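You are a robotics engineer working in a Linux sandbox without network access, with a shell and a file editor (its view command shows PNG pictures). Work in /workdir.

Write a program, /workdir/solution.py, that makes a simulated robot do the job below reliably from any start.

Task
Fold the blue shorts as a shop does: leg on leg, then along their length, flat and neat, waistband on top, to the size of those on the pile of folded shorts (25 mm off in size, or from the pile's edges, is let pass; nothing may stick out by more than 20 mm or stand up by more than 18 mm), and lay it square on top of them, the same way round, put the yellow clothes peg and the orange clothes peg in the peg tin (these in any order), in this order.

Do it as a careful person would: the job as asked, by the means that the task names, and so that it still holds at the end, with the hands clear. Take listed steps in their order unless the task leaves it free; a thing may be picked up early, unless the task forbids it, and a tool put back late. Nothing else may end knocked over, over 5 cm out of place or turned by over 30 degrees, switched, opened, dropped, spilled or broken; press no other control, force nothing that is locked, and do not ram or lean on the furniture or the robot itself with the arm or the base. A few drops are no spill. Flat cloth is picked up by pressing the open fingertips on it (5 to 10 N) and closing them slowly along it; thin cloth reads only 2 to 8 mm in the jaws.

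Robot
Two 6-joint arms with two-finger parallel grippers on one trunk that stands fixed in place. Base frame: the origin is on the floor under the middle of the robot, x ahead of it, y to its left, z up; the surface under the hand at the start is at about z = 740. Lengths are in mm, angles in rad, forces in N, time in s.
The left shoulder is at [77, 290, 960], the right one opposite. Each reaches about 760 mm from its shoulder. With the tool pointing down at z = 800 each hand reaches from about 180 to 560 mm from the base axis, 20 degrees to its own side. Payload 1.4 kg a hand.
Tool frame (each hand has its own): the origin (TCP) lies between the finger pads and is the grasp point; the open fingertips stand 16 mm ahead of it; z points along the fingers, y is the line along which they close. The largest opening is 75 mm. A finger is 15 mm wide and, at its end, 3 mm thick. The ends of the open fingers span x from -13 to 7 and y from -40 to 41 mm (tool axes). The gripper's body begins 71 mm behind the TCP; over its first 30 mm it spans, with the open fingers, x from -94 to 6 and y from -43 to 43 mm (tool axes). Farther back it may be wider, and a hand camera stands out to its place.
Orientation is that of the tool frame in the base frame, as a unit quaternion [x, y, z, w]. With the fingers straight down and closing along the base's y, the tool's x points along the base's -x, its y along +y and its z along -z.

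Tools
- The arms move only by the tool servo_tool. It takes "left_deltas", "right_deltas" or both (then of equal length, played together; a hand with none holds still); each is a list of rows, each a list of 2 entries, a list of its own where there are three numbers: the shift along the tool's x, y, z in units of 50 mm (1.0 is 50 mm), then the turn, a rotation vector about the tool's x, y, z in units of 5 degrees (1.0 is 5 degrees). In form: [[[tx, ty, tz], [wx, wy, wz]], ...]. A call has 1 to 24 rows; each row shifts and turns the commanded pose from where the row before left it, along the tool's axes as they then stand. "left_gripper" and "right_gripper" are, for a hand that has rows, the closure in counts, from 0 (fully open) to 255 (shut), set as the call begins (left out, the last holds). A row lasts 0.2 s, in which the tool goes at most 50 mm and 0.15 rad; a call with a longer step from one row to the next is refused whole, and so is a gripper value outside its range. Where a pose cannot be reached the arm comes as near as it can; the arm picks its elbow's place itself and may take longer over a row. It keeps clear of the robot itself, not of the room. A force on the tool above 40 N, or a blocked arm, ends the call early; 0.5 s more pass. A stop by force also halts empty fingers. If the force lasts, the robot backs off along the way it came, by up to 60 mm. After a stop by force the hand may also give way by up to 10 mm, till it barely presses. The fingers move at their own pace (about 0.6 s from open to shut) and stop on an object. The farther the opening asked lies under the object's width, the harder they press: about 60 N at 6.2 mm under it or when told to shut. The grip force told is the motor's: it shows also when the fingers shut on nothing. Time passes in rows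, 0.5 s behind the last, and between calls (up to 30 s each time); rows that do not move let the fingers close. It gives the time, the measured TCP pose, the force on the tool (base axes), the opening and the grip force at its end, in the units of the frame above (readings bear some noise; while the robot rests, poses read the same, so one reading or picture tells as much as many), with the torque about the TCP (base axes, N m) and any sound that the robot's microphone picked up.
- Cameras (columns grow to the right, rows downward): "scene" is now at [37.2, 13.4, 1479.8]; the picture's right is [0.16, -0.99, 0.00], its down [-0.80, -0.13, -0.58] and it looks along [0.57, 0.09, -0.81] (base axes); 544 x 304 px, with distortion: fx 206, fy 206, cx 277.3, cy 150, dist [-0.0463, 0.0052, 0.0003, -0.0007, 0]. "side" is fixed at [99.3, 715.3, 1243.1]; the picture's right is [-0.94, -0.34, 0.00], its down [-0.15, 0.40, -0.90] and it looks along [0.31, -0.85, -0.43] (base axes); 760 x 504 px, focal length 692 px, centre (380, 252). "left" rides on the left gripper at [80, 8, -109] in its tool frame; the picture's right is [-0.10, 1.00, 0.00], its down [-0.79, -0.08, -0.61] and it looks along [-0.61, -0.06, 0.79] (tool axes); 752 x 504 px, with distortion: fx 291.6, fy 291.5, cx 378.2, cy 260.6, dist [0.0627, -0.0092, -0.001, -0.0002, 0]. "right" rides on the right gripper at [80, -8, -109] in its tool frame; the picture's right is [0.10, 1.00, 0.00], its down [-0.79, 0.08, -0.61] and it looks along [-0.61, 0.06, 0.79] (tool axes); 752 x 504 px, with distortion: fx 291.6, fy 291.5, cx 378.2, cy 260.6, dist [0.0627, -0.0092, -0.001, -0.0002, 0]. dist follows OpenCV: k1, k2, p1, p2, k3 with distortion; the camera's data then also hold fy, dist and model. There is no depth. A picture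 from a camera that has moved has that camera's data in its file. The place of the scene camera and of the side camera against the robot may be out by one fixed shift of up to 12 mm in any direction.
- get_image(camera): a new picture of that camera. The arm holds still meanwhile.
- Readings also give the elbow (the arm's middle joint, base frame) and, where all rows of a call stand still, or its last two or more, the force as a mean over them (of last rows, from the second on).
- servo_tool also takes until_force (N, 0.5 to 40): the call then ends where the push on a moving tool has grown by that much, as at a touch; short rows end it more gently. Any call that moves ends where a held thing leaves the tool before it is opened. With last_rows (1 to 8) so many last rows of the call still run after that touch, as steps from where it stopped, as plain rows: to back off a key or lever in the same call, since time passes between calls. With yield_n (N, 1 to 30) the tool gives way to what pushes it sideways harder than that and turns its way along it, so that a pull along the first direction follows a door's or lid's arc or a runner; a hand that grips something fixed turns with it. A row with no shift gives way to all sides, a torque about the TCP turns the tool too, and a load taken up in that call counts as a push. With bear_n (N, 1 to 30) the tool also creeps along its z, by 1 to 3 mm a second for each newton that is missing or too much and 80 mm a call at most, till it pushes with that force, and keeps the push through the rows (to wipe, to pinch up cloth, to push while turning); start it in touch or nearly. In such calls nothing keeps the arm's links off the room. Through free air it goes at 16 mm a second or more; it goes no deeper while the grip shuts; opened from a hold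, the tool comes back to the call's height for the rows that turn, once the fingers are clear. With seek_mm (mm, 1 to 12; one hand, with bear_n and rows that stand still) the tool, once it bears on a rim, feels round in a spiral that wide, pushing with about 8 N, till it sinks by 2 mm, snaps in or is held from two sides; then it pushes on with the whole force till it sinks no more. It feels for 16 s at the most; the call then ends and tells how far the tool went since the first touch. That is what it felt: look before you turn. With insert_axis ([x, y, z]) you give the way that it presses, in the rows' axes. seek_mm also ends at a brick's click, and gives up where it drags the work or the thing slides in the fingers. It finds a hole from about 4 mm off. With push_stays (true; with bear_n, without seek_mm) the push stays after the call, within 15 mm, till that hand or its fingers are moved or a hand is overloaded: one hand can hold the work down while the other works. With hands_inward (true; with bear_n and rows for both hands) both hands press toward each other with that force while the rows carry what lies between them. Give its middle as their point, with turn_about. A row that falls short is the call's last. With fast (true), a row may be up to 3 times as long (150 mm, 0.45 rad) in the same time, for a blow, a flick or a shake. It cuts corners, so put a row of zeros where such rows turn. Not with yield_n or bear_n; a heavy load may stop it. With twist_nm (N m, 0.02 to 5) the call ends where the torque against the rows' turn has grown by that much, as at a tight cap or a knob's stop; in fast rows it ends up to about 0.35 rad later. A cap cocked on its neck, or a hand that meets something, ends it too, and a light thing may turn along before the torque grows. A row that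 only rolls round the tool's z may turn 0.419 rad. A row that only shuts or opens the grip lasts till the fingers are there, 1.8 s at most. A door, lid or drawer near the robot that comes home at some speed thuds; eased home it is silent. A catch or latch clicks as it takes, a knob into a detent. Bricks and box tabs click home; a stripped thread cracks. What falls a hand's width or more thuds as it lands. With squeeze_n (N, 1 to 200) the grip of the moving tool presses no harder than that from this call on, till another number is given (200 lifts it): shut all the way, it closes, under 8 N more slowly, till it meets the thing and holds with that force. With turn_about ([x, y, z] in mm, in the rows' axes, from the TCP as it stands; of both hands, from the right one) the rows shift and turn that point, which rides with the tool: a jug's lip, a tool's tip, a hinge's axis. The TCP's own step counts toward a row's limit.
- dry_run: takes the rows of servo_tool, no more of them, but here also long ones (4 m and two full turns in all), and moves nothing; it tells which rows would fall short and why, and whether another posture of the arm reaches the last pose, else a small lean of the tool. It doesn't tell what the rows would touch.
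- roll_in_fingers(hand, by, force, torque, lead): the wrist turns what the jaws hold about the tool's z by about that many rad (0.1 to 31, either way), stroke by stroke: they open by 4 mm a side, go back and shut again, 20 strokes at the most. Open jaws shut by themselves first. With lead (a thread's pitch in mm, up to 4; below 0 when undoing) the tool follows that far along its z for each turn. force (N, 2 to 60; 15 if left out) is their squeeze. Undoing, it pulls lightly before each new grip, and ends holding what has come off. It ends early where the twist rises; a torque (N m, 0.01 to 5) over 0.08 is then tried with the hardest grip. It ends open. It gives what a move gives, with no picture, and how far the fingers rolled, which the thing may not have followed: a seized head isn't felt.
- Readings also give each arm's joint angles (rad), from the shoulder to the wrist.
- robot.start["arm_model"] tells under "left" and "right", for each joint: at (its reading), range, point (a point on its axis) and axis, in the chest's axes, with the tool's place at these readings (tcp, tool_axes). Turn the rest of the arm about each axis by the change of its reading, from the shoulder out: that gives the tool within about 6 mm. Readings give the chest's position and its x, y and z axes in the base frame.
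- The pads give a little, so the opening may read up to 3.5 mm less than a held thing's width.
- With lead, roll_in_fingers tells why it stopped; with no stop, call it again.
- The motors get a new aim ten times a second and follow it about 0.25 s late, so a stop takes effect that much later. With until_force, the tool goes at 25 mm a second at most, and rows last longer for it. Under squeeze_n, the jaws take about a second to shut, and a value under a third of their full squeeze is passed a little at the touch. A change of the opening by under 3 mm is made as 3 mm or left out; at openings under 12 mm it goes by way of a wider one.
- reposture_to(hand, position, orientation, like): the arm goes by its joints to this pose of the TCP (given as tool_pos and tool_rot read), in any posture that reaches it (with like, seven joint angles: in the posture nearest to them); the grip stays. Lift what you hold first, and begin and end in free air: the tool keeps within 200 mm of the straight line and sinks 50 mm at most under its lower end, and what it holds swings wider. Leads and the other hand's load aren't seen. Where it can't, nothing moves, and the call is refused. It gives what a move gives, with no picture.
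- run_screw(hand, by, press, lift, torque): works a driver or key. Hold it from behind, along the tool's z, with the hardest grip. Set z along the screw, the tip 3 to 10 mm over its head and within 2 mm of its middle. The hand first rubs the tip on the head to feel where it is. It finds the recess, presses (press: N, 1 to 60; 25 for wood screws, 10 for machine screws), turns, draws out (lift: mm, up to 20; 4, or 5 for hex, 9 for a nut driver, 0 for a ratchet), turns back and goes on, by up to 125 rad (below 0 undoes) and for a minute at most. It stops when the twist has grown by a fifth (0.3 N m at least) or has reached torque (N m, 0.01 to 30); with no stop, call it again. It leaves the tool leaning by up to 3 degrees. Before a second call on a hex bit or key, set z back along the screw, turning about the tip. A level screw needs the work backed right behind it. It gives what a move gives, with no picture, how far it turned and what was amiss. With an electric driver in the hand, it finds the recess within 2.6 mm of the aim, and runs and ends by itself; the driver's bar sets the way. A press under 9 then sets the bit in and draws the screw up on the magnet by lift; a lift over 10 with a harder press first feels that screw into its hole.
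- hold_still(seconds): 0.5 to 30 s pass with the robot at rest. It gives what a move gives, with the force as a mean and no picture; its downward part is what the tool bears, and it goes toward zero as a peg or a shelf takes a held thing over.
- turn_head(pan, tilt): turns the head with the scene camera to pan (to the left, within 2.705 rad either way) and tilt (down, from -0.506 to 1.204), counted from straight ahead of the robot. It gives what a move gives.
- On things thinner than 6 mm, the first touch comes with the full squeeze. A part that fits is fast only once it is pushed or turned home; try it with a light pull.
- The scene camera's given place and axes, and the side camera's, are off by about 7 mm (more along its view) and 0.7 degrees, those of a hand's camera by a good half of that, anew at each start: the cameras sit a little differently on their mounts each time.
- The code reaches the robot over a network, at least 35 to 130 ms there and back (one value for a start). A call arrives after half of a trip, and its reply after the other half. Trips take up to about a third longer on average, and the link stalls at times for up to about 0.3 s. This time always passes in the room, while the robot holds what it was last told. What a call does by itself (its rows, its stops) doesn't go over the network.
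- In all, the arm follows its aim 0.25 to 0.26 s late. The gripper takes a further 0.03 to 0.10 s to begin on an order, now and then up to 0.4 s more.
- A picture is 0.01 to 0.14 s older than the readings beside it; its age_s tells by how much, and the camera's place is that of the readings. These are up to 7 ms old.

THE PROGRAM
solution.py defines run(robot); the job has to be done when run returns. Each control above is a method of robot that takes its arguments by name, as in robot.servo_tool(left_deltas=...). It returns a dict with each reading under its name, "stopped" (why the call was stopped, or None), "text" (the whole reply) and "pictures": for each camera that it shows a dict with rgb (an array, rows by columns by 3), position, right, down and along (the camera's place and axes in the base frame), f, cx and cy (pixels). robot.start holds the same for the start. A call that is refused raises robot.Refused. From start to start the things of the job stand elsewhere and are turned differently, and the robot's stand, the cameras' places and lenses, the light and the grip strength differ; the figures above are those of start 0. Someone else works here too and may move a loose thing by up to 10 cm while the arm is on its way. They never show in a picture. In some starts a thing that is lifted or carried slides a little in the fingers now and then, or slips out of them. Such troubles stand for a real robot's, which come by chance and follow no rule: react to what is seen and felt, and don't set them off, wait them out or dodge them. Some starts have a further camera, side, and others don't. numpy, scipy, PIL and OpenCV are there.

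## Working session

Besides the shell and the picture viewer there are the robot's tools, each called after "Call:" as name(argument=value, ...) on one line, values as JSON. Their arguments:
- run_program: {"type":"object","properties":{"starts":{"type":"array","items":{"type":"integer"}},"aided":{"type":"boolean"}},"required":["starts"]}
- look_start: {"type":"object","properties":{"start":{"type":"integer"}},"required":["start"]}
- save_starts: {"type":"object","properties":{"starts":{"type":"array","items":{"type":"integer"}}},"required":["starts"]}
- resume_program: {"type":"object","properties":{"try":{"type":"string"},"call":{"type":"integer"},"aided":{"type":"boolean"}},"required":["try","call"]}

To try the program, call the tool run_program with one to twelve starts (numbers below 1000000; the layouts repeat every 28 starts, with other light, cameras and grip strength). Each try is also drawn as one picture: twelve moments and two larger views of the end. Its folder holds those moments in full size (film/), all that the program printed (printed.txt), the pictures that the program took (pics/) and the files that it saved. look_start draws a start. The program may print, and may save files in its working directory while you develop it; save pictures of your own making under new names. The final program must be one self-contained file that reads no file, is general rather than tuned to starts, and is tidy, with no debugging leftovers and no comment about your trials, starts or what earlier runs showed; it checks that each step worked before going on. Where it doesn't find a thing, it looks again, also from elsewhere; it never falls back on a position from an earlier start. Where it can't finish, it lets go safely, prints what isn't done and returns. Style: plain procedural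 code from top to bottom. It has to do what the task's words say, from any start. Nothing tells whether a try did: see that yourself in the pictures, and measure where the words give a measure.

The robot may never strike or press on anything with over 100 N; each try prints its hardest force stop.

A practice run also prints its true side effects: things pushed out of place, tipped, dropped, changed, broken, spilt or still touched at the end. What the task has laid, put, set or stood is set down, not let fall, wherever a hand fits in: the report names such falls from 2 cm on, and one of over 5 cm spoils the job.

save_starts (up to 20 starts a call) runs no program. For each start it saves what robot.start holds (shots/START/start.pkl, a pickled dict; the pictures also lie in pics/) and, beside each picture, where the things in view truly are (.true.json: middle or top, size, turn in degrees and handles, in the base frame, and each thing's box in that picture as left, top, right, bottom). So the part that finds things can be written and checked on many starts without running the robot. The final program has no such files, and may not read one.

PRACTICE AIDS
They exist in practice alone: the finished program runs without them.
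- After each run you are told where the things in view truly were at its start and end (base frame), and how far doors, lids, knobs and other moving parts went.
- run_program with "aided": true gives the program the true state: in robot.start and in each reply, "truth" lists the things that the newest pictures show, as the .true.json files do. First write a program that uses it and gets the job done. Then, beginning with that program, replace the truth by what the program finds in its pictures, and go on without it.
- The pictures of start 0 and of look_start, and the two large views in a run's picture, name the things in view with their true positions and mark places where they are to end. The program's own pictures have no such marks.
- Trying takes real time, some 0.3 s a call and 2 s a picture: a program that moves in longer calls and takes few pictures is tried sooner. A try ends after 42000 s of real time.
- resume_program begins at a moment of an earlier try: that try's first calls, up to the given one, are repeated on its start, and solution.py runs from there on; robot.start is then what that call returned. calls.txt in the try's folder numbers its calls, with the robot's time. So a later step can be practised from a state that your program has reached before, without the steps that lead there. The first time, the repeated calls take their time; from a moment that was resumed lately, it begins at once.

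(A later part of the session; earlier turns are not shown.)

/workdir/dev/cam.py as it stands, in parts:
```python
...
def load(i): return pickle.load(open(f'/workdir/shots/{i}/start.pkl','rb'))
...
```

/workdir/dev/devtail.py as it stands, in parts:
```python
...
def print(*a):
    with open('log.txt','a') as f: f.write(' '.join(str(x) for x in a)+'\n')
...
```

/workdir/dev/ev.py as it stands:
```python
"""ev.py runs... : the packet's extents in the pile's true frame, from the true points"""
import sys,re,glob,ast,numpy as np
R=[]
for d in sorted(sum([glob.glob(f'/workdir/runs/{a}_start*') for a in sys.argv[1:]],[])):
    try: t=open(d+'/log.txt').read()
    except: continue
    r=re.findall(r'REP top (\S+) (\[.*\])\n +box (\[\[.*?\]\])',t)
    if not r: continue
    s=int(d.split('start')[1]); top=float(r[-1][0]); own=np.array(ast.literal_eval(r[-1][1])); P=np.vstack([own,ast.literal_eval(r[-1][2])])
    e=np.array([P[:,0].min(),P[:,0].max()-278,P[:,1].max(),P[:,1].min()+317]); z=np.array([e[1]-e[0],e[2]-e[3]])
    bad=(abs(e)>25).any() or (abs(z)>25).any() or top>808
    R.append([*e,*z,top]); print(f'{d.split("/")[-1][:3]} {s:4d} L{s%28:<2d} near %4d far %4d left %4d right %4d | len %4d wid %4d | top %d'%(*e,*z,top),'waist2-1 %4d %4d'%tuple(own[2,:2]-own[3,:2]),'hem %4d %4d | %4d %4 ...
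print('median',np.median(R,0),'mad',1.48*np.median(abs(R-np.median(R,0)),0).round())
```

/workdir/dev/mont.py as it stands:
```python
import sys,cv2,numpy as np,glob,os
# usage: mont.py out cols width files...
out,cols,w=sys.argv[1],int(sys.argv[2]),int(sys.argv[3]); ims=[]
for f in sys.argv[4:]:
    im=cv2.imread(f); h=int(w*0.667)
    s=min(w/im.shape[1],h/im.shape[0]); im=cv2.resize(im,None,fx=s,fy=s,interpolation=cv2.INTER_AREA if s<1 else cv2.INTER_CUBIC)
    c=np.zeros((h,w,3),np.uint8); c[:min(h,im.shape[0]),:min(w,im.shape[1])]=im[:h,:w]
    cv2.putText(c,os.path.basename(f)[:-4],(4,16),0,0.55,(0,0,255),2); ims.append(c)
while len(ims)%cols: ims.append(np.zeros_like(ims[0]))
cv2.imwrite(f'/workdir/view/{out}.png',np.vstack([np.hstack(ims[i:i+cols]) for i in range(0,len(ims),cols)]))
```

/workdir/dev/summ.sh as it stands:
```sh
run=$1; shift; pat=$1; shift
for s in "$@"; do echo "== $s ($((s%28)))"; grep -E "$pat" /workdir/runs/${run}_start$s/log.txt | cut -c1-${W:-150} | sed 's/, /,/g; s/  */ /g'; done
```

Call:
run_program(starts=[514,513,530,520,508,515,516,525,509,511,519,523], aided=true)

```text
start 514: the program ran to its end; ended at 143 s after 125 calls; force stops 0; side effects: none; picture: runs/027_start514/film.png
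truly, at the start (base frame, mm): blue shorts middle [553.0, 160.0, 743.0], its own corners (two of the hem, then the upper outer ends) [[315.0, -157.0, 746.0], [315.0, 477.0, 746.0], [795.0, 358.0, 747.0], [794.0, -35.0, 750.0]], the middle of its top edge [795.0, 160.0, 743.0], 100% lying open; yellow clothes peg middle [377.0, -183.0, 748.0], turned 7.0 degrees; peg tin top [443.0, -288.0, 744.0], turned -108.0 degrees; orange clothes peg middle [320.0, -256.0, 748.0], turned 3.0 degrees; peg tin middle [443.0, -288.0, 765.0], turned -108.0 degrees; red stopper middle [443.0, -545.0, 785.0], turned -90.0 degrees; green stopper middle [495.0, -545.0, 785.0], turned -90.0 degrees; folded red shorts middle [683.0, -305.0, 764.0], turned -87.0 degrees; folded beige shorts middle [677.0, -300.0, 748.0], turned -89.0 degrees; mustard lid middle [556.0, -545.0, 774.0], turned -90.0 degrees; cruet post middle [615.0, -545.0, 806.0], turned -90.0 degrees
truly, at the end (base frame, mm): blue shorts middle [672.0, -290.0, 781.0], its own corners (two of the hem, then the upper outer ends) [[738.0, -455.0, 779.0], [708.0, -451.0, 773.0], [833.0, -343.0, 791.0], [837.0, -334.0, 771.0]], the middle of its top edge [826.0, -155.0, 791.0], 31% lying open; yellow clothes peg middle [441.0, -299.0, 752.0], turned -4.0 degrees; peg tin top [441.0, -289.0, 744.0], turned -108.0 degrees; orange clothes peg middle [437.0, -276.0, 753.0], turned 8.0 degrees; red stopper middle [443.0, -545.0, 785.0], turned -90.0 degrees; mustard pot middle [435.0, -655.0, 762.0], turned -90.0 degrees; green stopper middle [495.0, -545.0, 785.0], turned -90.0 degrees; blue liner middle [435.0, -735.0, 767.0], turned -90.0 degrees; mustard lid middle [556.0, -545.0, 774.0], turned -90.0 degrees; peg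 tin middle [441.0, -289.0, 765.0], turned -108.0 degrees

start 513: the program ran to its end; ended at 162 s after 130 calls; force stops 0; side effects: none; picture: runs/027_start513/film.png
truly, at the start (base frame, mm): blue shorts middle [453.0, 210.0, 743.0], its own corners (two of the hem, then the upper outer ends) [[215.0, -107.0, 746.0], [215.0, 527.0, 746.0], [695.0, 408.0, 747.0], [694.0, 15.0, 750.0]], the middle of its top edge [695.0, 210.0, 743.0], 100% lying open; yellow clothes peg middle [256.0, -135.0, 748.0], turned -13.0 degrees; peg tin top [344.0, -357.0, 744.0], turned -104.0 degrees; orange clothes peg middle [363.0, -168.0, 748.0], turned 34.0 degrees; peg tin middle [344.0, -357.0, 765.0], turned -104.0 degrees; folded red shorts middle [614.0, -248.0, 764.0], turned -88.0 degrees; folded beige shorts middle [607.0, -243.0, 748.0], turned -90.0 degrees; green stopper middle [395.0, -495.0, 785.0], turned -90.0 degrees; red stopper middle [343.0, -495.0, 785.0], turned -90.0 degrees; mustard lid middle [456.0, -495.0, 774.0], turned -90.0 degrees; cruet post middle [515.0, -495.0, 806.0], turned -90.0 degrees
truly, at the end (base frame, mm): blue shorts middle [581.0, -231.0, 783.0], its own corners (two of the hem, then the upper outer ends) [[672.0, -397.0, 789.0], [649.0, -393.0, 779.0], [731.0, -251.0, 794.0], [746.0, -255.0, 778.0]], the middle of its top edge [702.0, -70.0, 780.0], 31% lying open; yellow clothes peg middle [339.0, -368.0, 752.0], turned -16.0 degrees; peg tin top [340.0, -356.0, 744.0], turned -104.0 degrees; orange clothes peg middle [372.0, -178.0, 748.0], turned 34.0 degrees; red stopper middle [343.0, -495.0, 785.0], turned -90.0 degrees; mustard pot middle [335.0, -605.0, 762.0], turned -90.0 degrees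; green stopper middle [395.0, -495.0, 785.0], turned -90.0 degrees; blue liner middle [335.0, -685.0, 767.0], turned -90.0 degrees; peg tin middle [340.0, -356.0, 765.0], turned -104.0 degrees; mustard lid middle [456.0, -495.0, 774.0], turned -90.0 degrees; cruet post middle [515.0, -495.0, 806.0], turned -90.0 degrees; gallery plate middle [475.0, -632.0, 748.0], turned -90.0 degrees

start 530: the program ran to its end; ended at 188 s after 144 calls; force stops 0; side effects: none; picture: runs/027_start530/film.png
truly, at the start (base frame, mm): blue shorts middle [553.0, 160.0, 743.0], its own corners (two of the hem, then the upper outer ends) [[315.0, -157.0, 746.0], [315.0, 477.0, 746.0], [795.0, 358.0, 747.0], [794.0, -35.0, 750.0]], the middle of its top edge [795.0, 160.0, 743.0], 100% lying open; yellow clothes peg middle [354.0, -192.0, 748.0], turned 18.0 degrees; peg tin top [383.0, -371.0, 744.0], turned -91.0 degrees; orange clothes peg middle [316.0, -262.0, 748.0], turned -164.0 degrees; peg tin middle [383.0, -371.0, 765.0], turned -91.0 degrees; red stopper middle [443.0, -545.0, 785.0], turned -90.0 degrees; folded red shorts middle [614.0, -321.0, 764.0], turned -91.0 degrees; folded beige shorts middle [608.0, -315.0, 748.0], turned -93.0 degrees; green stopper middle [495.0, -545.0, 785.0], turned -90.0 degrees; mustard lid middle [556.0, -545.0, 774.0], turned -90.0 degrees
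truly, at the end (base frame, mm): blue shorts middle [601.0, -305.0, 781.0], its own corners (two of the hem, then the upper outer ends) [[632.0, -492.0, 773.0], [590.0, -492.0, 762.0], [753.0, -364.0, 787.0], [774.0, -355.0, 771.0]], the middle of its top edge [761.0, -173.0, 792.0], 33% lying open; yellow clothes peg middle [361.0, -364.0, 752.0], turned -8.0 degrees; peg tin top [370.0, -364.0, 744.0], turned -93.0 degrees; orange clothes peg middle [328.0, -262.0, 748.0], turned -166.0 degrees; red stopper middle [443.0, -545.0, 785.0], turned -90.0 degrees; peg tin middle [370.0, -364.0, 765.0], turned -93.0 degrees; green stopper middle [495.0, -545.0, 785.0], turned -90.0 degrees; mustard pot middle [435.0, -655.0, 762.0], turned -90.0 degrees; blue liner middle [435.0, -735.0, 767.0], turned -90.0 degrees; mustard lid middle [556.0, -545.0, 774.0], turned -90.0 degrees

start 520: the program ran to its end; ended at 165 s after 141 calls; force stops 0; side effects: yellow clothes peg was let fall 3 cm into its place; picture: runs/027_start520/film.png
truly, at the start (base frame, mm): blue shorts middle [553.0, 210.0, 743.0], its own corners (two of the hem, then the upper outer ends) [[315.0, -107.0, 746.0], [315.0, 527.0, 746.0], [795.0, 408.0, 747.0], [794.0, 15.0, 750.0]], the middle of its top edge [795.0, 210.0, 743.0], 100% lying open; yellow clothes peg middle [346.0, -133.0, 748.0], turned -8.0 degrees; peg tin top [423.0, -335.0, 744.0], turned -122.0 degrees; orange clothes peg middle [451.0, -217.0, 748.0], turned 26.0 degrees; red stopper middle [443.0, -495.0, 785.0], turned -90.0 degrees; peg tin middle [423.0, -335.0, 765.0], turned -122.0 degrees; green stopper middle [495.0, -495.0, 785.0], turned -90.0 degrees; mustard pot middle [435.0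, -605.0, 762.0], turned -90.0 degrees; blue liner middle [435.0, -685.0, 767.0], turned -90.0 degrees; mustard lid middle [556.0, -495.0, 774.0], turned -90.0 degrees; cruet post middle [615.0, -495.0, 806.0], turned -90.0 degrees; gallery plate middle [575.0, -632.0, 748.0], turned -90.0 degrees
truly, at the end (base frame, mm): blue shorts middle [658.0, -247.0, 781.0], its own corners (two of the hem, then the upper outer ends) [[721.0, -442.0, 771.0], [703.0, -427.0, 771.0], [802.0, -295.0, 788.0], [808.0, -310.0, 779.0]], the middle of its top edge [804.0, -116.0, 780.0], 31% lying open; yellow clothes peg middle [436.0, -353.0, 752.0], turned -18.0 degrees; peg tin top [435.0, -342.0, 744.0], turned -123.0 degrees; orange clothes peg middle [439.0, -323.0, 753.0], turned -14.0 degrees; red stopper middle [443.0, -495.0, 785.0], turned -90.0 degrees; mustard pot middle [435.0, -605.0, 762.0], turned -90.0 degrees; green stopper middle [495.0, -495.0, 785.0], turned -90.0 degrees; peg tin middle [435.0, -342.0, 765.0], turned -123.0 degrees; blue liner middle [435.0, -685.0, 767.0], turned -90.0 degrees; mustard lid middle [556.0, -495.0, 774.0], turned -90.0 degrees; cruet post middle [615.0, -495.0, 806.0], turned -90.0 degrees

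start 508: the program ran to its end; ended at 179 s after 139 calls; force stops 0; side effects: none; picture: runs/027_start508/film.png
truly, at the start (base frame, mm): blue shorts middle [453.0, 210.0, 743.0], its own corners (two of the hem, then the upper outer ends) [[215.0, -107.0, 746.0], [215.0, 527.0, 746.0], [695.0, 408.0, 747.0], [694.0, 15.0, 750.0]], the middle of its top edge [695.0, 210.0, 743.0], 100% lying open; yellow clothes peg middle [272.0, -158.0, 748.0], turned 1.0 degrees; peg tin top [261.0, -343.0, 744.0], turned -100.0 degrees; orange clothes peg middle [240.0, -222.0, 748.0], turned -7.0 degrees; peg tin middle [261.0, -343.0, 765.0], turned -100.0 degrees; folded red shorts middle [507.0, -280.0, 764.0], turned -92.0 degrees; folded beige shorts middle [501.0, -274.0, 748.0], turned -94.0 degrees; red stopper middle [343.0, -495.0, 785.0], turned -90.0 degrees; green stopper middle [395.0, -495.0, 785.0], turned -90.0 degrees; mustard lid middle [456.0, -495.0, 774.0], turned -90.0 degrees; cruet post middle [515.0, -495.0, 806.0], turned -90.0 degrees
truly, at the end (base frame, mm): blue shorts middle [488.0, -265.0, 781.0], its own corners (two of the hem, then the upper outer ends) [[548.0, -442.0, 776.0], [510.0, -418.0, 773.0], [637.0, -322.0, 792.0], [650.0, -306.0, 779.0]], the middle of its top edge [638.0, -130.0, 791.0], 31% lying open; yellow clothes peg middle [259.0, -360.0, 752.0], turned 4.0 degrees; peg tin top [261.0, -343.0, 744.0], turned -100.0 degrees; orange clothes peg middle [261.0, -332.0, 753.0], turned 13.0 degrees; red stopper middle [343.0, -495.0, 785.0], turned -90.0 degrees; green stopper middle [395.0, -495.0, 785.0], turned -90.0 degrees; mustard pot middle [335.0, -605.0, 762.0], turned -90.0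 degrees; peg tin middle [261.0, -343.0, 765.0], turned -100.0 degrees; blue liner middle [335.0, -685.0, 767.0], turned -90.0 degrees; mustard lid middle [456.0, -495.0, 774.0], turned -90.0 degrees; cruet post middle [515.0, -495.0, 806.0], turned -90.0 degrees; gallery plate middle [475.0, -632.0, 748.0], turned -90.0 degrees

start 515: the program ran to its end; ended at 172 s after 140 calls; force stops 0; side effects: none; picture: runs/027_start515/film.png
truly, at the start (base frame, mm): blue shorts middle [553.0, 160.0, 743.0], its own corners (two of the hem, then the upper outer ends) [[315.0, -157.0, 746.0], [315.0, 477.0, 746.0], [795.0, 358.0, 747.0], [794.0, -35.0, 750.0]], the middle of its top edge [795.0, 160.0, 743.0], 100% lying open; yellow clothes peg middle [382.0, -192.0, 748.0], turned -15.0 degrees; peg tin top [405.0, -388.0, 744.0], turned -102.0 degrees; orange clothes peg middle [402.0, -269.0, 748.0], turned 25.0 degrees; peg tin middle [405.0, -388.0, 765.0], turned -102.0 degrees; red stopper middle [443.0, -545.0, 785.0], turned -90.0 degrees; green stopper middle [495.0, -545.0, 785.0], turned -90.0 degrees; folded red shorts middle [659.0, -338.0, 764.0], turned -93.0 degrees; folded beige shorts middle [653.0, -332.0, 748.0], turned -95.0 degrees; mustard lid middle [556.0, -545.0, 774.0], turned -90.0 degrees
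truly, at the end (base frame, mm): blue shorts middle [641.0, -334.0, 781.0], its own corners (two of the hem, then the upper outer ends) [[690.0, -522.0, 758.0], [640.0, -488.0, 754.0], [791.0, -372.0, 791.0], [803.0, -360.0, 777.0]], the middle of its top edge [776.0, -186.0, 792.0], 32% lying open; yellow clothes peg middle [408.0, -398.0, 752.0], turned 6.0 degrees; peg tin top [404.0, -388.0, 744.0], turned -102.0 degrees; orange clothes peg middle [402.0, -283.0, 748.0], turned 23.0 degrees; red stopper middle [443.0, -545.0, 785.0], turned -90.0 degrees; peg tin middle [404.0, -388.0, 765.0], turned -102.0 degrees; green stopper middle [495.0, -545.0, 785.0], turned -90.0 degrees; mustard pot middle [435.0, -655.0, 762.0], turned -90.0 degrees; blue liner middle [435.0, -735.0, 767.0], turned -90.0 degrees; mustard lid middle [556.0, -545.0, 774.0], turned -90.0 degrees; cruet post middle [615.0, -545.0, 806.0], turned -90.0 degrees

start 516: the program ran to its end; ended at 146 s after 121 calls; force stops 0; side effects: none; picture: runs/027_start516/film.png
truly, at the start (base frame, mm): blue shorts middle [553.0, 210.0, 743.0], its own corners (two of the hem, then the upper outer ends) [[315.0, -107.0, 746.0], [315.0, 527.0, 746.0], [795.0, 408.0, 747.0], [794.0, 15.0, 750.0]], the middle of its top edge [795.0, 210.0, 743.0], 100% lying open; yellow clothes peg middle [371.0, -148.0, 748.0], turned 10.0 degrees; peg tin top [377.0, -335.0, 744.0], turned -98.0 degrees; orange clothes peg middle [354.0, -221.0, 748.0], turned -1.0 degrees; peg tin middle [377.0, -335.0, 765.0], turned -98.0 degrees; folded red shorts middle [598.0, -293.0, 764.0], turned -87.0 degrees; folded beige shorts middle [592.0, -288.0, 748.0], turned -90.0 degrees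; red stopper middle [443.0, -495.0, 785.0], turned -90.0 degrees; green stopper middle [495.0, -495.0, 785.0], turned -90.0 degrees; mustard lid middle [556.0, -495.0, 774.0], turned -90.0 degrees; cruet post middle [615.0, -495.0, 806.0], turned -90.0 degrees; mustard pot middle [435.0, -605.0, 762.0], turned -90.0 degrees
truly, at the end (base frame, mm): blue shorts middle [582.0, -280.0, 781.0], its own corners (two of the hem, then the upper outer ends) [[657.0, -454.0, 782.0], [648.0, -459.0, 766.0], [737.0, -323.0, 781.0], [753.0, -297.0, 775.0]], the middle of its top edge [717.0, -137.0, 803.0], 32% lying open; yellow clothes peg middle [381.0, -343.0, 752.0], turned -12.0 degrees; peg tin top [377.0, -335.0, 744.0], turned -98.0 degrees; orange clothes peg middle [381.0, -337.0, 769.0], turned -7.0 degrees; red stopper middle [443.0, -495.0, 785.0], turned -90.0 degrees; mustard pot middle [435.0, -605.0, 762.0], turned -90.0 degrees; peg tin middle [377.0, -335.0, 765.0], turned -98.0 degrees; green stopper middle [495.0, -495.0, 785.0], turned -90.0 degrees; blue liner middle [435.0, -685.0, 767.0], turned -90.0 degrees; mustard lid middle [556.0, -495.0, 774.0], turned -90.0 degrees

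start 525: the program ran to its end; ended at 184 s after 145 calls; force stops 0; side effects: none; picture: runs/027_start525/film.png
truly, at the start (base frame, mm): blue shorts middle [553.0, 210.0, 743.0], its own corners (two of the hem, then the upper outer ends) [[315.0, -107.0, 746.0], [315.0, 527.0, 746.0], [795.0, 408.0, 747.0], [794.0, 15.0, 750.0]], the middle of its top edge [795.0, 210.0, 743.0], 100% lying open; yellow clothes peg middle [351.0, -143.0, 748.0], turned 14.0 degrees; peg tin top [353.0, -331.0, 744.0], turned -83.0 degrees; orange clothes peg middle [392.0, -205.0, 748.0], turned -17.0 degrees; peg tin middle [353.0, -331.0, 765.0], turned -83.0 degrees; folded red shorts middle [611.0, -267.0, 764.0], turned -88.0 degrees; folded beige shorts middle [604.0, -262.0, 748.0], turned -90.0 degrees; red stopper middle [443.0, -495.0, 785.0], turned -90.0 degrees; green stopper middle [495.0, -495.0, 785.0], turned -90.0 degrees
truly, at the end (base frame, mm): blue shorts middle [589.0, -241.0, 781.0], its own corners (two of the hem, then the upper outer ends) [[696.0, -380.0, 775.0], [643.0, -405.0, 774.0], [731.0, -317.0, 793.0], [741.0, -312.0, 779.0]], the middle of its top edge [751.0, -130.0, 794.0], 32% lying open; yellow clothes peg middle [359.0, -338.0, 752.0], turned -1.0 degrees; peg tin top [352.0, -331.0, 744.0], turned -83.0 degrees; orange clothes peg middle [349.0, -311.0, 753.0], turned 8.0 degrees; red stopper middle [443.0, -495.0, 785.0], turned -90.0 degrees; peg tin middle [352.0, -331.0, 765.0], turned -83.0 degrees; mustard pot middle [435.0, -605.0, 762.0], turned -90.0 degrees; green stopper middle [495.0, -495.0, 785.0], turned -90.0 degrees; blue liner middle [435.0, -685.0, 767.0], turned -90.0 degrees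; mustard lid middle [556.0, -495.0, 774.0], turned -90.0 degrees

start 509: the program ran to its end; ended at 158 s after 125 calls; force stops 0; side effects: none; picture: runs/027_start509/film.png
truly, at the start (base frame, mm): blue shorts middle [503.0, 260.0, 743.0], its own corners (two of the hem, then the upper outer ends) [[265.0, -57.0, 746.0], [265.0, 577.0, 746.0], [745.0, 458.0, 747.0], [744.0, 65.0, 750.0]], the middle of its top edge [745.0, 260.0, 743.0], 100% lying open; yellow clothes peg middle [318.0, -84.0, 748.0], turned 16.0 degrees; peg tin top [367.0, -267.0, 744.0], turned -98.0 degrees; orange clothes peg middle [300.0, -142.0, 748.0], turned 10.0 degrees; peg tin middle [367.0, -267.0, 765.0], turned -98.0 degrees; red stopper middle [393.0, -445.0, 785.0], turned -90.0 degrees; folded red shorts middle [618.0, -214.0, 764.0], turned -84.0 degrees; folded beige shorts middle [612.0, -209.0, 748.0], turned -87.0 degrees; green stopper middle [445.0, -445.0, 785.0], turned -90.0 degrees
truly, at the end (base frame, mm): blue shorts middle [595.0, -202.0, 781.0], its own corners (two of the hem, then the upper outer ends) [[689.0, -359.0, 784.0], [686.0, -356.0, 773.0], [745.0, -258.0, 790.0], [759.0, -242.0, 778.0]], the middle of its top edge [741.0, -70.0, 796.0], 31% lying open; yellow clothes peg middle [374.0, -278.0, 752.0], turned -1.0 degrees; peg tin top [377.0, -272.0, 744.0], turned -95.0 degrees; orange clothes peg middle [376.0, -259.0, 753.0], turned 3.0 degrees; red stopper middle [393.0, -445.0, 785.0], turned -90.0 degrees; mustard pot middle [385.0, -555.0, 762.0], turned -90.0 degrees; blue liner middle [385.0, -635.0, 767.0], turned -90.0 degrees; green stopper middle [445.0, -445.0, 785.0], turned -90.0 degrees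; mustard lid middle [506.0, -445.0, 774.0], turned -90.0 degrees; peg tin middle [377.0, -272.0, 765.0], turned -95.0 degrees; cruet post middle [565.0, -445.0, 806.0], turned -90.0 degrees; gallery plate middle [525.0, -582.0, 748.0], turned -90.0 degrees

start 511: the program ran to its end; ended at 167 s after 139 calls; force stops 0; side effects: none; picture: runs/027_start511/film.png
truly, at the start (base frame, mm): blue shorts middle [503.0, 210.0, 743.0], its own corners (two of the hem, then the upper outer ends) [[265.0, -107.0, 746.0], [265.0, 527.0, 746.0], [745.0, 408.0, 747.0], [744.0, 15.0, 750.0]], the middle of its top edge [745.0, 210.0, 743.0], 100% lying open; yellow clothes peg middle [345.0, -135.0, 748.0], turned -162.0 degrees; peg tin top [363.0, -318.0, 744.0], turned -57.0 degrees; orange clothes peg middle [349.0, -202.0, 748.0], turned -13.0 degrees; peg tin middle [363.0, -318.0, 765.0], turned -57.0 degrees; folded red shorts middle [614.0, -254.0, 764.0], turned -85.0 degrees; red stopper middle [393.0, -495.0, 785.0], turned -90.0 degrees; folded beige shorts middle [607.0, -249.0, 748.0], turned -87.0 degrees; green stopper middle [445.0, -495.0, 785.0], turned -90.0 degrees; mustard lid middle [506.0, -495.0, 774.0], turned -90.0 degrees; cruet post middle [565.0, -495.0, 806.0], turned -90.0 degrees; mustard pot middle [385.0, -605.0, 762.0], turned -90.0 degrees
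truly, at the end (base frame, mm): blue shorts middle [602.0, -224.0, 781.0], its own corners (two of the hem, then the upper outer ends) [[669.0, -391.0, 774.0], [630.0, -374.0, 773.0], [750.0, -285.0, 791.0], [759.0, -275.0, 777.0]], the middle of its top edge [754.0, -99.0, 799.0], 31% lying open; yellow clothes peg middle [370.0, -329.0, 752.0], turned -177.0 degrees; peg tin top [364.0, -318.0, 744.0], turned -57.0 degrees; orange clothes peg middle [364.0, -300.0, 753.0], turned 1.0 degrees; red stopper middle [393.0, -495.0, 785.0], turned -90.0 degrees; mustard pot middle [385.0, -605.0, 762.0], turned -90.0 degrees; green stopper middle [445.0, -495.0, 785.0], turned -90.0 degrees; blue liner middle [385.0, -685.0, 767.0], turned -90.0 degrees; peg tin middle [364.0, -318.0, 765.0], turned -57.0 degrees; mustard lid middle [506.0, -495.0, 774.0], turned -90.0 degrees; cruet post middle [565.0, -495.0, 806.0], turned -90.0 degrees; gallery plate middle [525.0, -632.0, 748.0], turned -90.0 degrees

start 519: the program ran to its end; ended at 146 s after 123 calls; force stops 0; side effects: none; picture: runs/027_start519/film.png
truly, at the start (base frame, mm): blue shorts middle [453.0, 210.0, 743.0], its own corners (two of the hem, then the upper outer ends) [[215.0, -107.0, 746.0], [215.0, 527.0, 746.0], [695.0, 408.0, 747.0], [694.0, 15.0, 750.0]], the middle of its top edge [695.0, 210.0, 743.0], 100% lying open; yellow clothes peg middle [283.0, -146.0, 748.0], turned 12.0 degrees; peg tin top [262.0, -349.0, 744.0], turned -106.0 degrees; orange clothes peg middle [248.0, -207.0, 748.0], turned -1.0 degrees; peg tin middle [262.0, -349.0, 765.0], turned -106.0 degrees; folded red shorts middle [509.0, -272.0, 764.0], turned -90.0 degrees; folded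 beige shorts middle [503.0, -266.0, 748.0], turned -93.0 degrees; red stopper middle [343.0, -495.0, 785.0], turned -90.0 degrees; green stopper middle [395.0, -495.0, 785.0], turned -90.0 degrees; mustard lid middle [456.0, -495.0, 774.0], turned -90.0 degrees; cruet post middle [515.0, -495.0, 806.0], turned -90.0 degrees; mustard pot middle [335.0, -605.0, 762.0], turned -90.0 degrees
truly, at the end (base frame, mm): blue shorts middle [487.0, -248.0, 781.0], its own corners (two of the hem, then the upper outer ends) [[576.0, -423.0, 775.0], [552.0, -420.0, 774.0], [635.0, -291.0, 792.0], [650.0, -291.0, 780.0]], the middle of its top edge [629.0, -103.0, 787.0], 32% lying open; yellow clothes peg middle [265.0, -363.0, 752.0], turned 7.0 degrees; peg tin top [262.0, -349.0, 744.0], turned -106.0 degrees; orange clothes peg middle [257.0, -335.0, 753.0], turned 12.0 degrees; red stopper middle [343.0, -495.0, 785.0], turned -90.0 degrees; green stopper middle [395.0, -495.0, 785.0], turned -90.0 degrees; mustard pot middle [335.0, -605.0, 762.0], turned -90.0 degrees; peg tin middle [262.0, -349.0, 765.0], turned -106.0 degrees; blue liner middle [335.0, -685.0, 767.0], turned -90.0 degrees; mustard lid middle [456.0, -495.0, 774.0], turned -90.0 degrees; cruet post middle [515.0, -495.0, 806.0], turned -90.0 degrees; gallery plate middle [475.0, -632.0, 748.0], turned -90.0 degrees

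start 523: the program ran to its end; ended at 159 s after 131 calls; force stops 0; side effects: none; picture: runs/027_start523/film.png
truly, at the start (base frame, mm): blue shorts middle [503.0, 260.0, 743.0], its own corners (two of the hem, then the upper outer ends) [[265.0, -57.0, 746.0], [265.0, 577.0, 746.0], [745.0, 458.0, 747.0], [744.0, 65.0, 750.0]], the middle of its top edge [745.0, 260.0, 743.0], 100% lying open; yellow clothes peg middle [347.0, -91.0, 748.0], turned -3.0 degrees; peg tin top [404.0, -246.0, 744.0], turned -89.0 degrees; orange clothes peg middle [337.0, -153.0, 748.0], turned -22.0 degrees; peg tin middle [404.0, -246.0, 765.0], turned -89.0 degrees; red stopper middle [393.0, -445.0, 785.0], turned -90.0 degrees; green stopper middle [445.0, -445.0, 785.0], turned -90.0 degrees
truly, at the end (base frame, mm): blue shorts middle [610.0, -212.0, 781.0], its own corners (two of the hem, then the upper outer ends) [[679.0, -386.0, 787.0], [674.0, -380.0, 773.0], [750.0, -281.0, 793.0], [769.0, -268.0, 778.0]], the middle of its top edge [772.0, -97.0, 795.0], 31% lying open; yellow clothes peg middle [407.0, -256.0, 752.0], turned 6.0 degrees; peg tin top [404.0, -246.0, 744.0], turned -89.0 degrees; orange clothes peg middle [407.0, -247.0, 769.0], turned -3.0 degrees; red stopper middle [393.0, -445.0, 785.0], turned -90.0 degrees; mustard pot middle [385.0, -555.0, 762.0], turned -90.0 degrees; green stopper middle [445.0, -445.0, 785.0], turned -90.0 degrees; blue liner middle [385.0, -635.0, 767.0], turned -90.0 degrees; mustard lid middle [506.0, -445.0, 774.0], turned -90.0 degrees; peg tin middle [404.0, -246.0, 765.0], turned -89.0 degrees; cruet post middle [565.0, -445.0, 806.0], turned -90.0 degrees; gallery plate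 middle [525.0, -582.0, 748.0], turned -90.0 degrees
```

```bash
cd /workdir/dev; python ev.py 027; W=170 bash summ.sh 027 'Laid|On the|Not done|Trace|!!' 514 513 530 520 508 515 516 525 509 511 519 523; python top.py a 027 last 4 1.3 514 513 530 520 508 515 516 525 509 511 519 523
```

```text
027  508 L4  near   -5 far    5 left   -2 right   -1 | len   10 wid   -1 | top 799 waist2-1  -13  -16 hem  186 -318 |  147 -296 n=1 
027  509 L5  near   -7 far    0 left  -14 right    7 | len    7 wid  -21 | top 800 waist2-1  -15  -14 hem  194 -310 |  192 -306 n=1 
027  511 L7  near  -10 far   16 left   14 right   18 | len   26 wid   -4 | top 800 waist2-1  -10   -9 hem  182 -299 |  144 -279 n=3 BAD
027  513 L9  near  -19 far   -7 left   17 right    8 | len   12 wid    9 | top 805 waist2-1  -15    5 hem  192 -309 |  169 -304 n=1 
027  514 L10 near    7 far   13 left  -13 right    6 | len    6 wid  -19 | top 801 waist2-1   -4   -9 hem  186 -311 |  156 -305 n=1 
027  515 L11 near   -1 far    6 left    6 right  -23 | len    7 wid   29 | top 798 waist2-1  -11  -13 hem  180 -340 |  128 -309 n=2 BAD
027  516 L12 near    3 far   16 left   -2 right   -9 | len   13 wid    7 | top 805 waist2-1  -18  -25 hem  189 -322 |  180 -326 n=1 
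027  519 L15 near   -5 far    2 left   11 right    8 | len    7 wid    3 | top 802 waist2-1  -15    0 hem  206 -309 |  182 -306 n=1 
027  520 L16 near   15 far    6 left   -6 right  -19 | len   -9 wid   13 | top 805 waist2-1   -6   14 hem  204 -336 |  186 -322 n=1 
027  523 L19 near   -8 far    1 left   -9 right    8 | len    9 wid  -17 | top 800 waist2-1  -18  -14 hem  193 -309 |  188 -303 n=2 
027  525 L21 near  -18 far    6 left    5 right   20 | len   24 wid  -15 | top 805 waist2-1  -10   -4 hem  220 -274 |  166 -297 n=2 
027  530 L26 near  -23 far   22 left   -7 right  -12 | len   45 wid    5 | top 801 waist2-1  -21  -10 hem  160 -329 |  118 -329 n=1 BAD
median [ -6.    6.   -2.    6.5   9.5   1.  801. ] mad [10.36  8.88 11.84 14.8   4.44 14.8   2.96]
== 514 (10)
Laid out: waistband at 284 (least 282),left edge at -12.
On the pile: waistband at 278 (least 278),left edge at -10.
== 513 (9)
Laid out: waistband at 258 (least 248),left edge at 14.
On the pile: waistband at 246 (least 230),left edge at 13.
Not done: the blue shorts folded square on the pile
== 530 (26)
Laid out: waistband at 280 (least 278),left edge at -2.
On the pile: waistband at 279 (least 276),left edge at -6.
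== 520 (16)
Laid out: waistband at 268 (least 264),left edge at -6.
On the pile: waistband at 260 (least 258),left edge at -2.
 !! ["right hand out of reach,approached as far as the arm can: row 1 (row 1: the arm can't take that pose from this posture; short by 0.0 mm and 0.07 rad)"] [[1.46,0
== 508 (4)
Laid out: waistband at 272 (least 266),left edge at -2.
On the pile: waistband at 266 (least 258),left edge at 2.
Not done: the orange peg in the tin (cannot find the peg tin)
== 515 (11)
 !! ["left hand out of reach,approached as far as the arm can: row 1 (row 1: the arm can't take that pose from this posture; short by 0.0 mm and 0.07 rad)"] [[0.0,0.0
Laid out: waistband at 262 (least 248),left edge at 20.
Laid out: waistband at 268 (least 260),left edge at -2.
On the pile: waistband at 258 (least 246),left edge at 5.
== 516 (12)
Laid out: waistband at 282 (least 276),left edge at 4.
On the pile: waistband at 272 (least 264),left edge at 2.
== 525 (21)
Laid out: waistband at 272 (least 268),left edge at -30.
Laid out: waistband at 272 (least 268),left edge at -14.
On the pile: waistband at 264 (least 260),left edge at -14.
== 509 (5)
Laid out: waistband at 272 (least 270),left edge at -14.
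On the pile: waistband at 266 (least 264),left edge at -14.
== 511 (7)
Laid out: waistband at 278 (least 274),left edge at -26.
Laid out: waistband at 280 (least 276),left edge at -16.
Laid out: waistband at 282 (least 278),left edge at -4.
On the pile: waistband at 274 (least 270),left edge at -2.
== 519 (15)
Laid out: waistband at 266 (least 260),left edge at 6.
On the pile: waistband at 257 (least 250),left edge at 12.
== 523 (19)
Laid out: waistband at 272 (least 270),left edge at -16.
Laid out: waistband at 274 (least 270),left edge at -8.
On the pile: waistband at 267 (least 264),left edge at -6.
```

View /workdir/view/a.png

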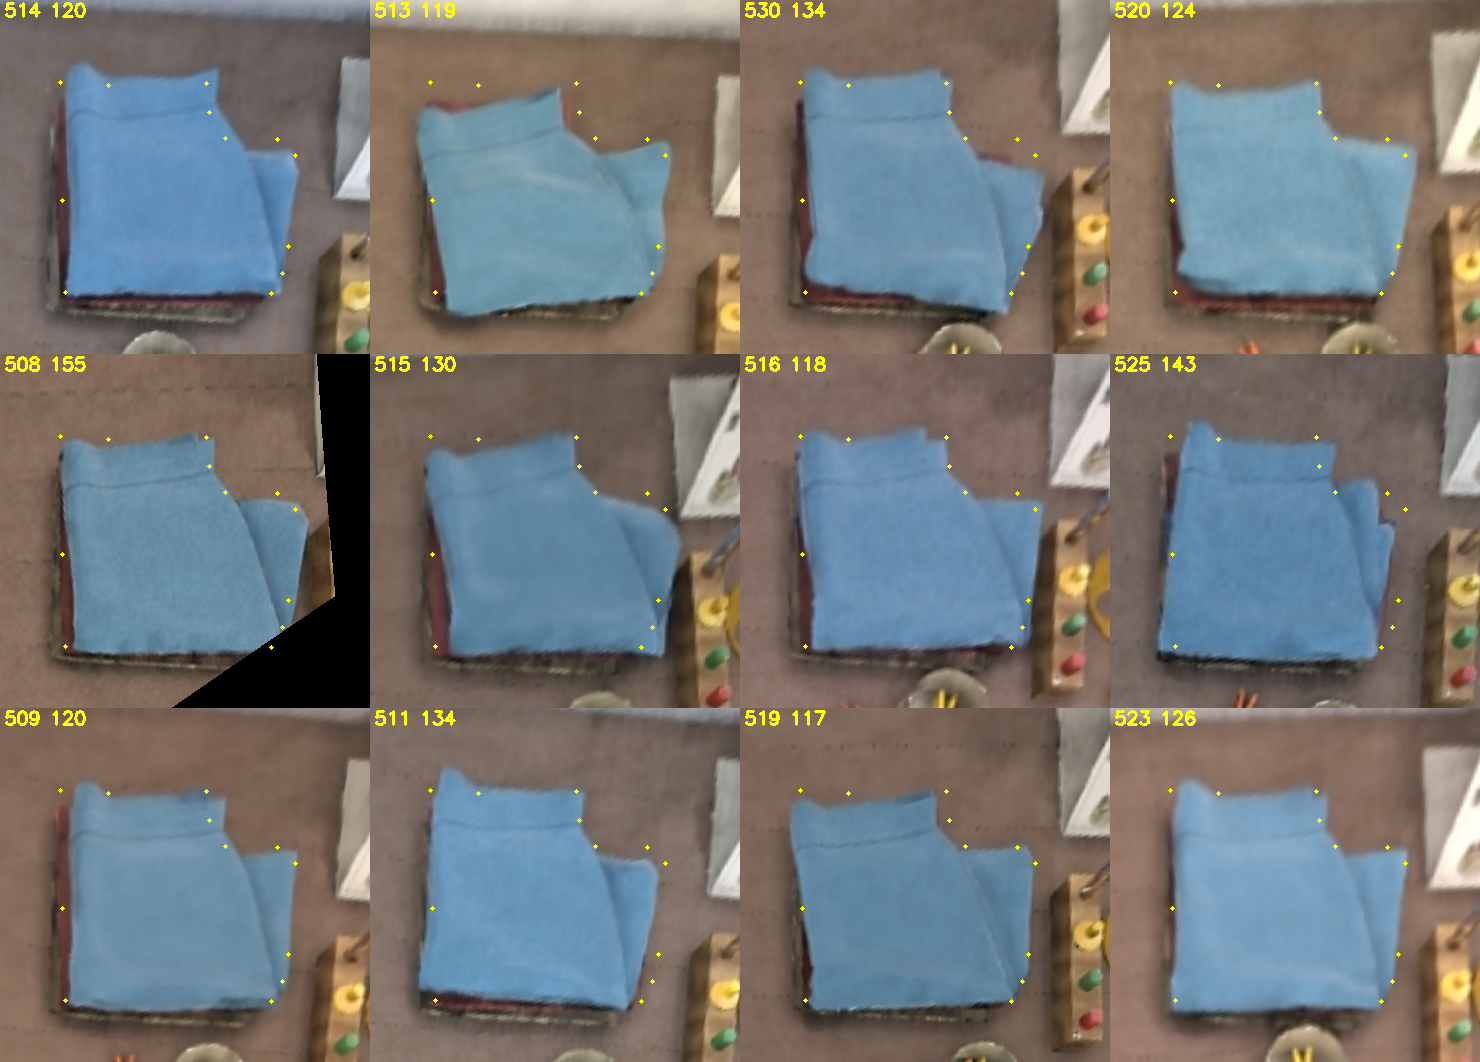

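```bash
cd /workdir/dev; for s in 513 530 515 508 520; do echo "== $s"; sed -n '/^On the pile/,$p' ../runs/027_start$s/log.txt | cut -c1-170; done; echo; grep -h "peg ahead" ../runs/027_start*/log.txt | awk '{printf "%s/%s ",$3,$5}'
```

```text
== 513
On the pile: waistband at 246 (least 230), left edge at 13.
Not done: the blue shorts folded square on the pile
  peg ahead 9 w 44.7
pick yellow [ 262.  -137.2  -13.6] 742.9668268456187 t=110 | r [ 237 -144  766] d=[-1 -7 -7] Fz=-3 w=18.3
  peg ahead 6 w 18.3
  set True [ 350. -358.] [ 343. -368.  752.] [ 344. -357.  765.]
Done: the yellow peg in the tin
  peg ahead 3 w 45.2
pick orange [ 369.7 -169.6   33.8] 740.7489114873525 t=137 | r [ 345 -185  763] d=[-5 -1 -9] Fz=-3 w=17.1
  peg ahead 4 w 17.1
  set True [ 350. -358.] [ 332. -350.  838.] [ 340. -356.  765.]
Done: the orange peg in the tin
end t=162
== 530
On the pile: waistband at 279 (least 276), left edge at -6.
Done: the blue shorts folded square on the pile
  peg ahead -1 w 44.6
pick yellow [ 355.9 -210.4    1. ] 741.6387180240283 t=138 | r [ 346 -216  765] d=[-4 -5 -9] Fz=-3 w=18.0
  peg ahead 2 w 18.0
  set True [ 378. -374.] [ 382. -377.  752.] [ 383. -371.  765.]
Done: the yellow peg in the tin
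  peg ahead 0 w 45.4
pick orange [ 311.3 -264.4   14.1] 741.3193958942815 t=164 | r [ 303 -265  766] d=[-4 -1 -8] Fz=-3 w=19.2
  peg ahead 0 w 18.7
  set True [ 378. -374.] [ 382. -364.  824.] [ 370. -364.  765.]
Done: the orange peg in the tin
end t=188
== 515
On the pile: waistband at 258 (least 246), left edge at 5.
Done: the blue shorts folded square on the pile
  peg ahead -4 w 44.9
pick yellow [ 382.  -216.4    0.9] 742.519748442271 t=126 | r [ 371 -219  764] d=[ 4 -5 -9] Fz=-4 w=17.6
  peg ahead -2 w 17.6
  set True [ 400. -394.] [ 409. -396.  752.] [ 405. -388.  765.]
Done: the yellow peg in the tin
  peg ahead -1 w 44.7
pick orange [ 399.1 -275.    24.6] 742.2366729810917 t=151 | r [ 386 -276  765] d=[ 4 -4 -8] Fz=-3 w=17.4
  peg ahead -2 w 17.4
  set True [ 400. -394.] [ 397. -382.  833.] [ 404. -388.  765.]
Done: the orange peg in the tin
end t=172
== 508
On the pile: waistband at 266 (least 258), left edge at 2.
Done: the blue shorts folded square on the pile
  peg ahead 9 w 45.1
pick yellow [ 242.  -154.5    1.1] 742.661837468195 t=113 | r [ 225 -153  771] d=[-3 -5 -8] Fz=-3 w=18.4
  peg ahead 10 w 18.1
  set True [ 258. -346.] [ 258. -353.  752.] [ 261. -343.  765.]
Done: the yellow peg in the tin
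  peg ahead 7 w 45.1
pick orange [ 238.  -225.6   -7. ] 742.5595487108454 t=141 | r [ 227 -220  773] d=[-2 -3 -8] Fz=-2 w=18.9
  peg ahead 3 w 18.6
  set False [ 258. -346.] [ 261. -332.  753.] [ 261. -343.  765.]
Not done: the orange peg in the tin (cannot find the peg tin)
end t=179
== 520
On the pile: waistband at 260 (least 258), left edge at -2.
Done: the blue shorts folded square on the pile
  peg ahead -14 w 44.6
  peg ahead -5 w 44.8
pick yellow [ 347.  -136.7   -0.7] 750.4398613667108 t=112 | r [ 330 -127  774] d=[ -5  -3 -10] Fz=-3 w=18.2
  peg ahead -4 w 18.2
Move cut short: out of reach
   !! ["right hand out of reach, approached as far as the arm can: row 1 (row 1: the arm can't take that pose from this posture; short by 0.0 mm and 0.07 rad)"] [[1.46, 0
  set True [ 424. -330.] [ 435. -351.  752.] [ 433. -341.  765.]
   REPOSTURE right [41.1  0. ]
Done: the yellow peg in the tin
  peg ahead -35 w 45.2
  peg ahead -35 w 45.2
  peg ahead -24 w 45.2
pick orange [ 450.5 -212.8   22.2] 750.56834560546 t=150 | r [ 376 -252  773] d=[ -5   1 -11] Fz=-4 w=21.1
  peg ahead -24 w 21.1
  set True [ 432. -334.] [ 439. -323.  753.] [ 435. -342.  765.]
Done: the orange peg in the tin
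end t=165

9/45.1 10/18.1 7/45.1 3/18.6 -7/44.6 -8/18.6 -5/44.6 -3/18.2 3/44.4 4/20.4 3/44.4 4/16.6 9/44.7 6/18.3 3/45.2 4/17.1 8/44.7 8/16.0 11/44.9 4/17.7 -4/44.9 -2/17.6 -1/44.7 -2/17.4 -2/45.2 0/17.0 -2/44.7 0/17.2 6/44.8 6/18.2 4/45.2 3/18.2 -14/44.6 -5/44.8 -4/18.2 -35/45.2 -35/45.2 -24/45.2 -24/21.1 -6/44.4 -4/17.8 -5/44.8 -5/17.8 -2/44.4 -1/17.3 -2/45.1 0/17.5 -1/44.6 2/18.0 0/45.4 0/18.7 
```

```bash
cd /workdir/runs; tail -22 027_start515/calls.txt | cut -c1-260; ls 027_start515/pics | tail -12; cd ../dev; python mont.py a 3 500 $(ls ../runs/027_start515/pics/*right.png | tail -2 | head -2) $(ls ../runs/027_start515/pics/*right.png | tail -6 | head -1) $(ls ../runs/027_start513/pics/*right.png | tail -2) $(ls ../runs/027_start530/pics/*right.png | tail -1)
```

```text
119 144.1 s servo_tool
120 144.9 s servo_tool
121 145.7 s servo_tool
122 147.2 s servo_tool
123 147.3 s get_image
124 149.7 s servo_tool
125 150.9 s servo_tool
126 152.7 s servo_tool
127 152.7 s get_image
128 154.6 s servo_tool
129 157.0 s servo_tool
130 158.0 s servo_tool
131 159.5 s servo_tool
132 160.9 s servo_tool
133 160.9 s get_image
134 162.4 s servo_tool
135 165.2 s servo_tool
136 166.1 s servo_tool
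137 167.7 s servo_tool
138 169.1 s servo_tool
139 170.1 s servo_tool
140 171.8 s servo_tool
130_scene.json
130_scene.png
133_right.json
133_right.png
135_right.json
135_right.png
141_right.json
141_right.png
145_right.json
145_right.png
152_right.json
152_right.png
```

View /workdir/view/a.png

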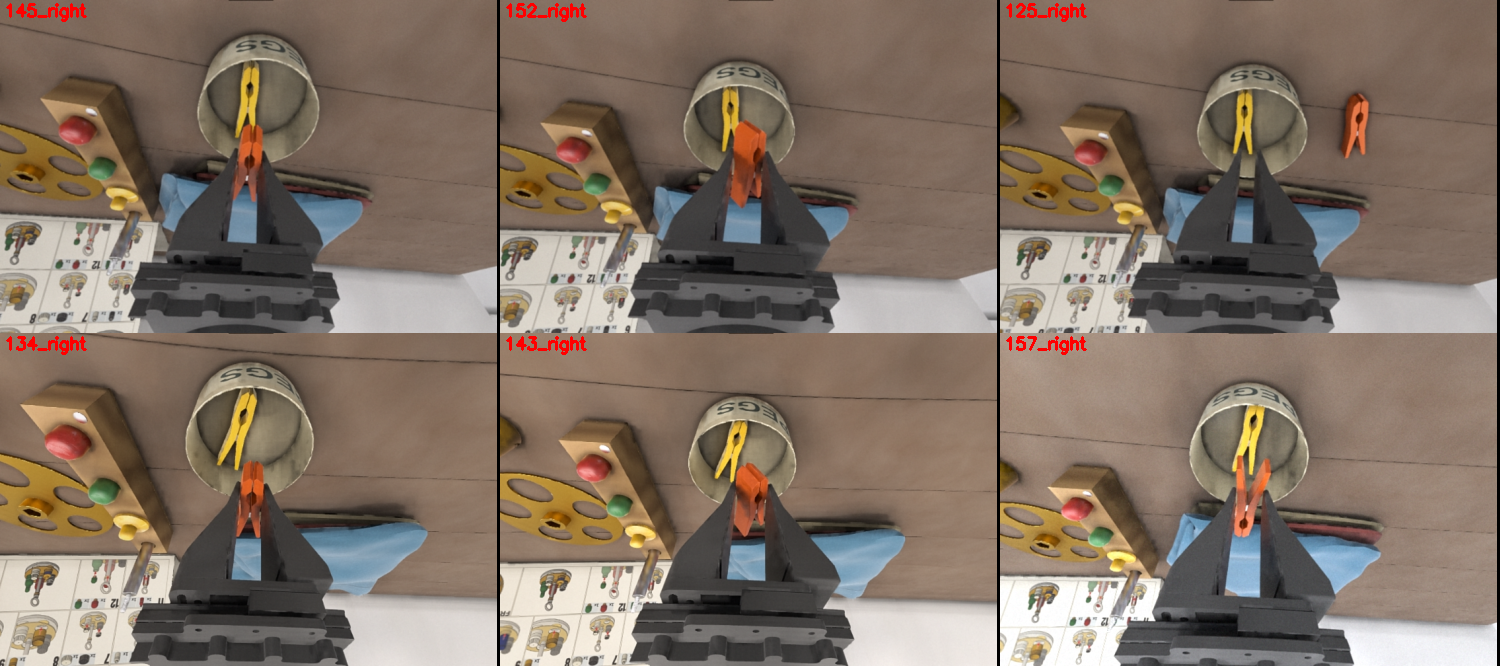

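```bash
cd /workdir/dev; ls ../runs/027_start520/pics | grep png | tail -18 | tr '\n' ' '; ls ../runs/027_start508/pics | grep png | tail -14 | tr '\n' ' '; python mont.py a 4 400 $(ls ../runs/027_start520/pics/*right.png | tail -8 | head -7) $(ls ../runs/027_start508/pics/*right.png | tail -2) $(ls ../runs/027_start508/pics/*scene.png | tail -4 | head -3); python - <<'P'
import json,glob
for f in sorted(glob.glob('/workdir/runs/027_start520/pics/*right.json'))[-9:]:
    j=json.load(open(f)); print(f[-14:],[round(x) for x in j['position']],[round(x,2) for x in j['along']])
P
```

```text
089_scene.png 090_scene.png 093_right.png 095_right.png 099_right.png 106_right.png 110_right.png 118_right.png 122_scene.png 123_scene.png 124_scene.png 127_right.png 129_right.png 135_right.png 142_right.png 147_right.png 152_right.png 160_right.png 106_right.png 115_right.png 118_scene.png 119_scene.png 120_scene.png 123_right.png 125_right.png 131_right.png 135_right.png 144_right.png 147_scene.png 149_scene.png 152_scene.png 155_scene.png 110_right.json [325, -333, 942] [0.73, 0.02, -0.68]
118_right.json [318, -354, 941] [0.74, 0.04, -0.67]
127_right.json [334, -263, 930] [0.66, 0.36, -0.66]
129_right.json [354, -262, 889] [0.66, 0.35, -0.66]
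135_right.json [353, -272, 850] [0.68, 0.36, -0.64]
142_right.json [325, -284, 856] [0.69, 0.36, -0.63]
147_right.json [290, -298, 853] [0.69, 0.35, -0.64]
152_right.json [330, -344, 941] [0.73, 0.08, -0.68]
160_right.json [356, -352, 944] [0.69, 0.07, -0.72]
```

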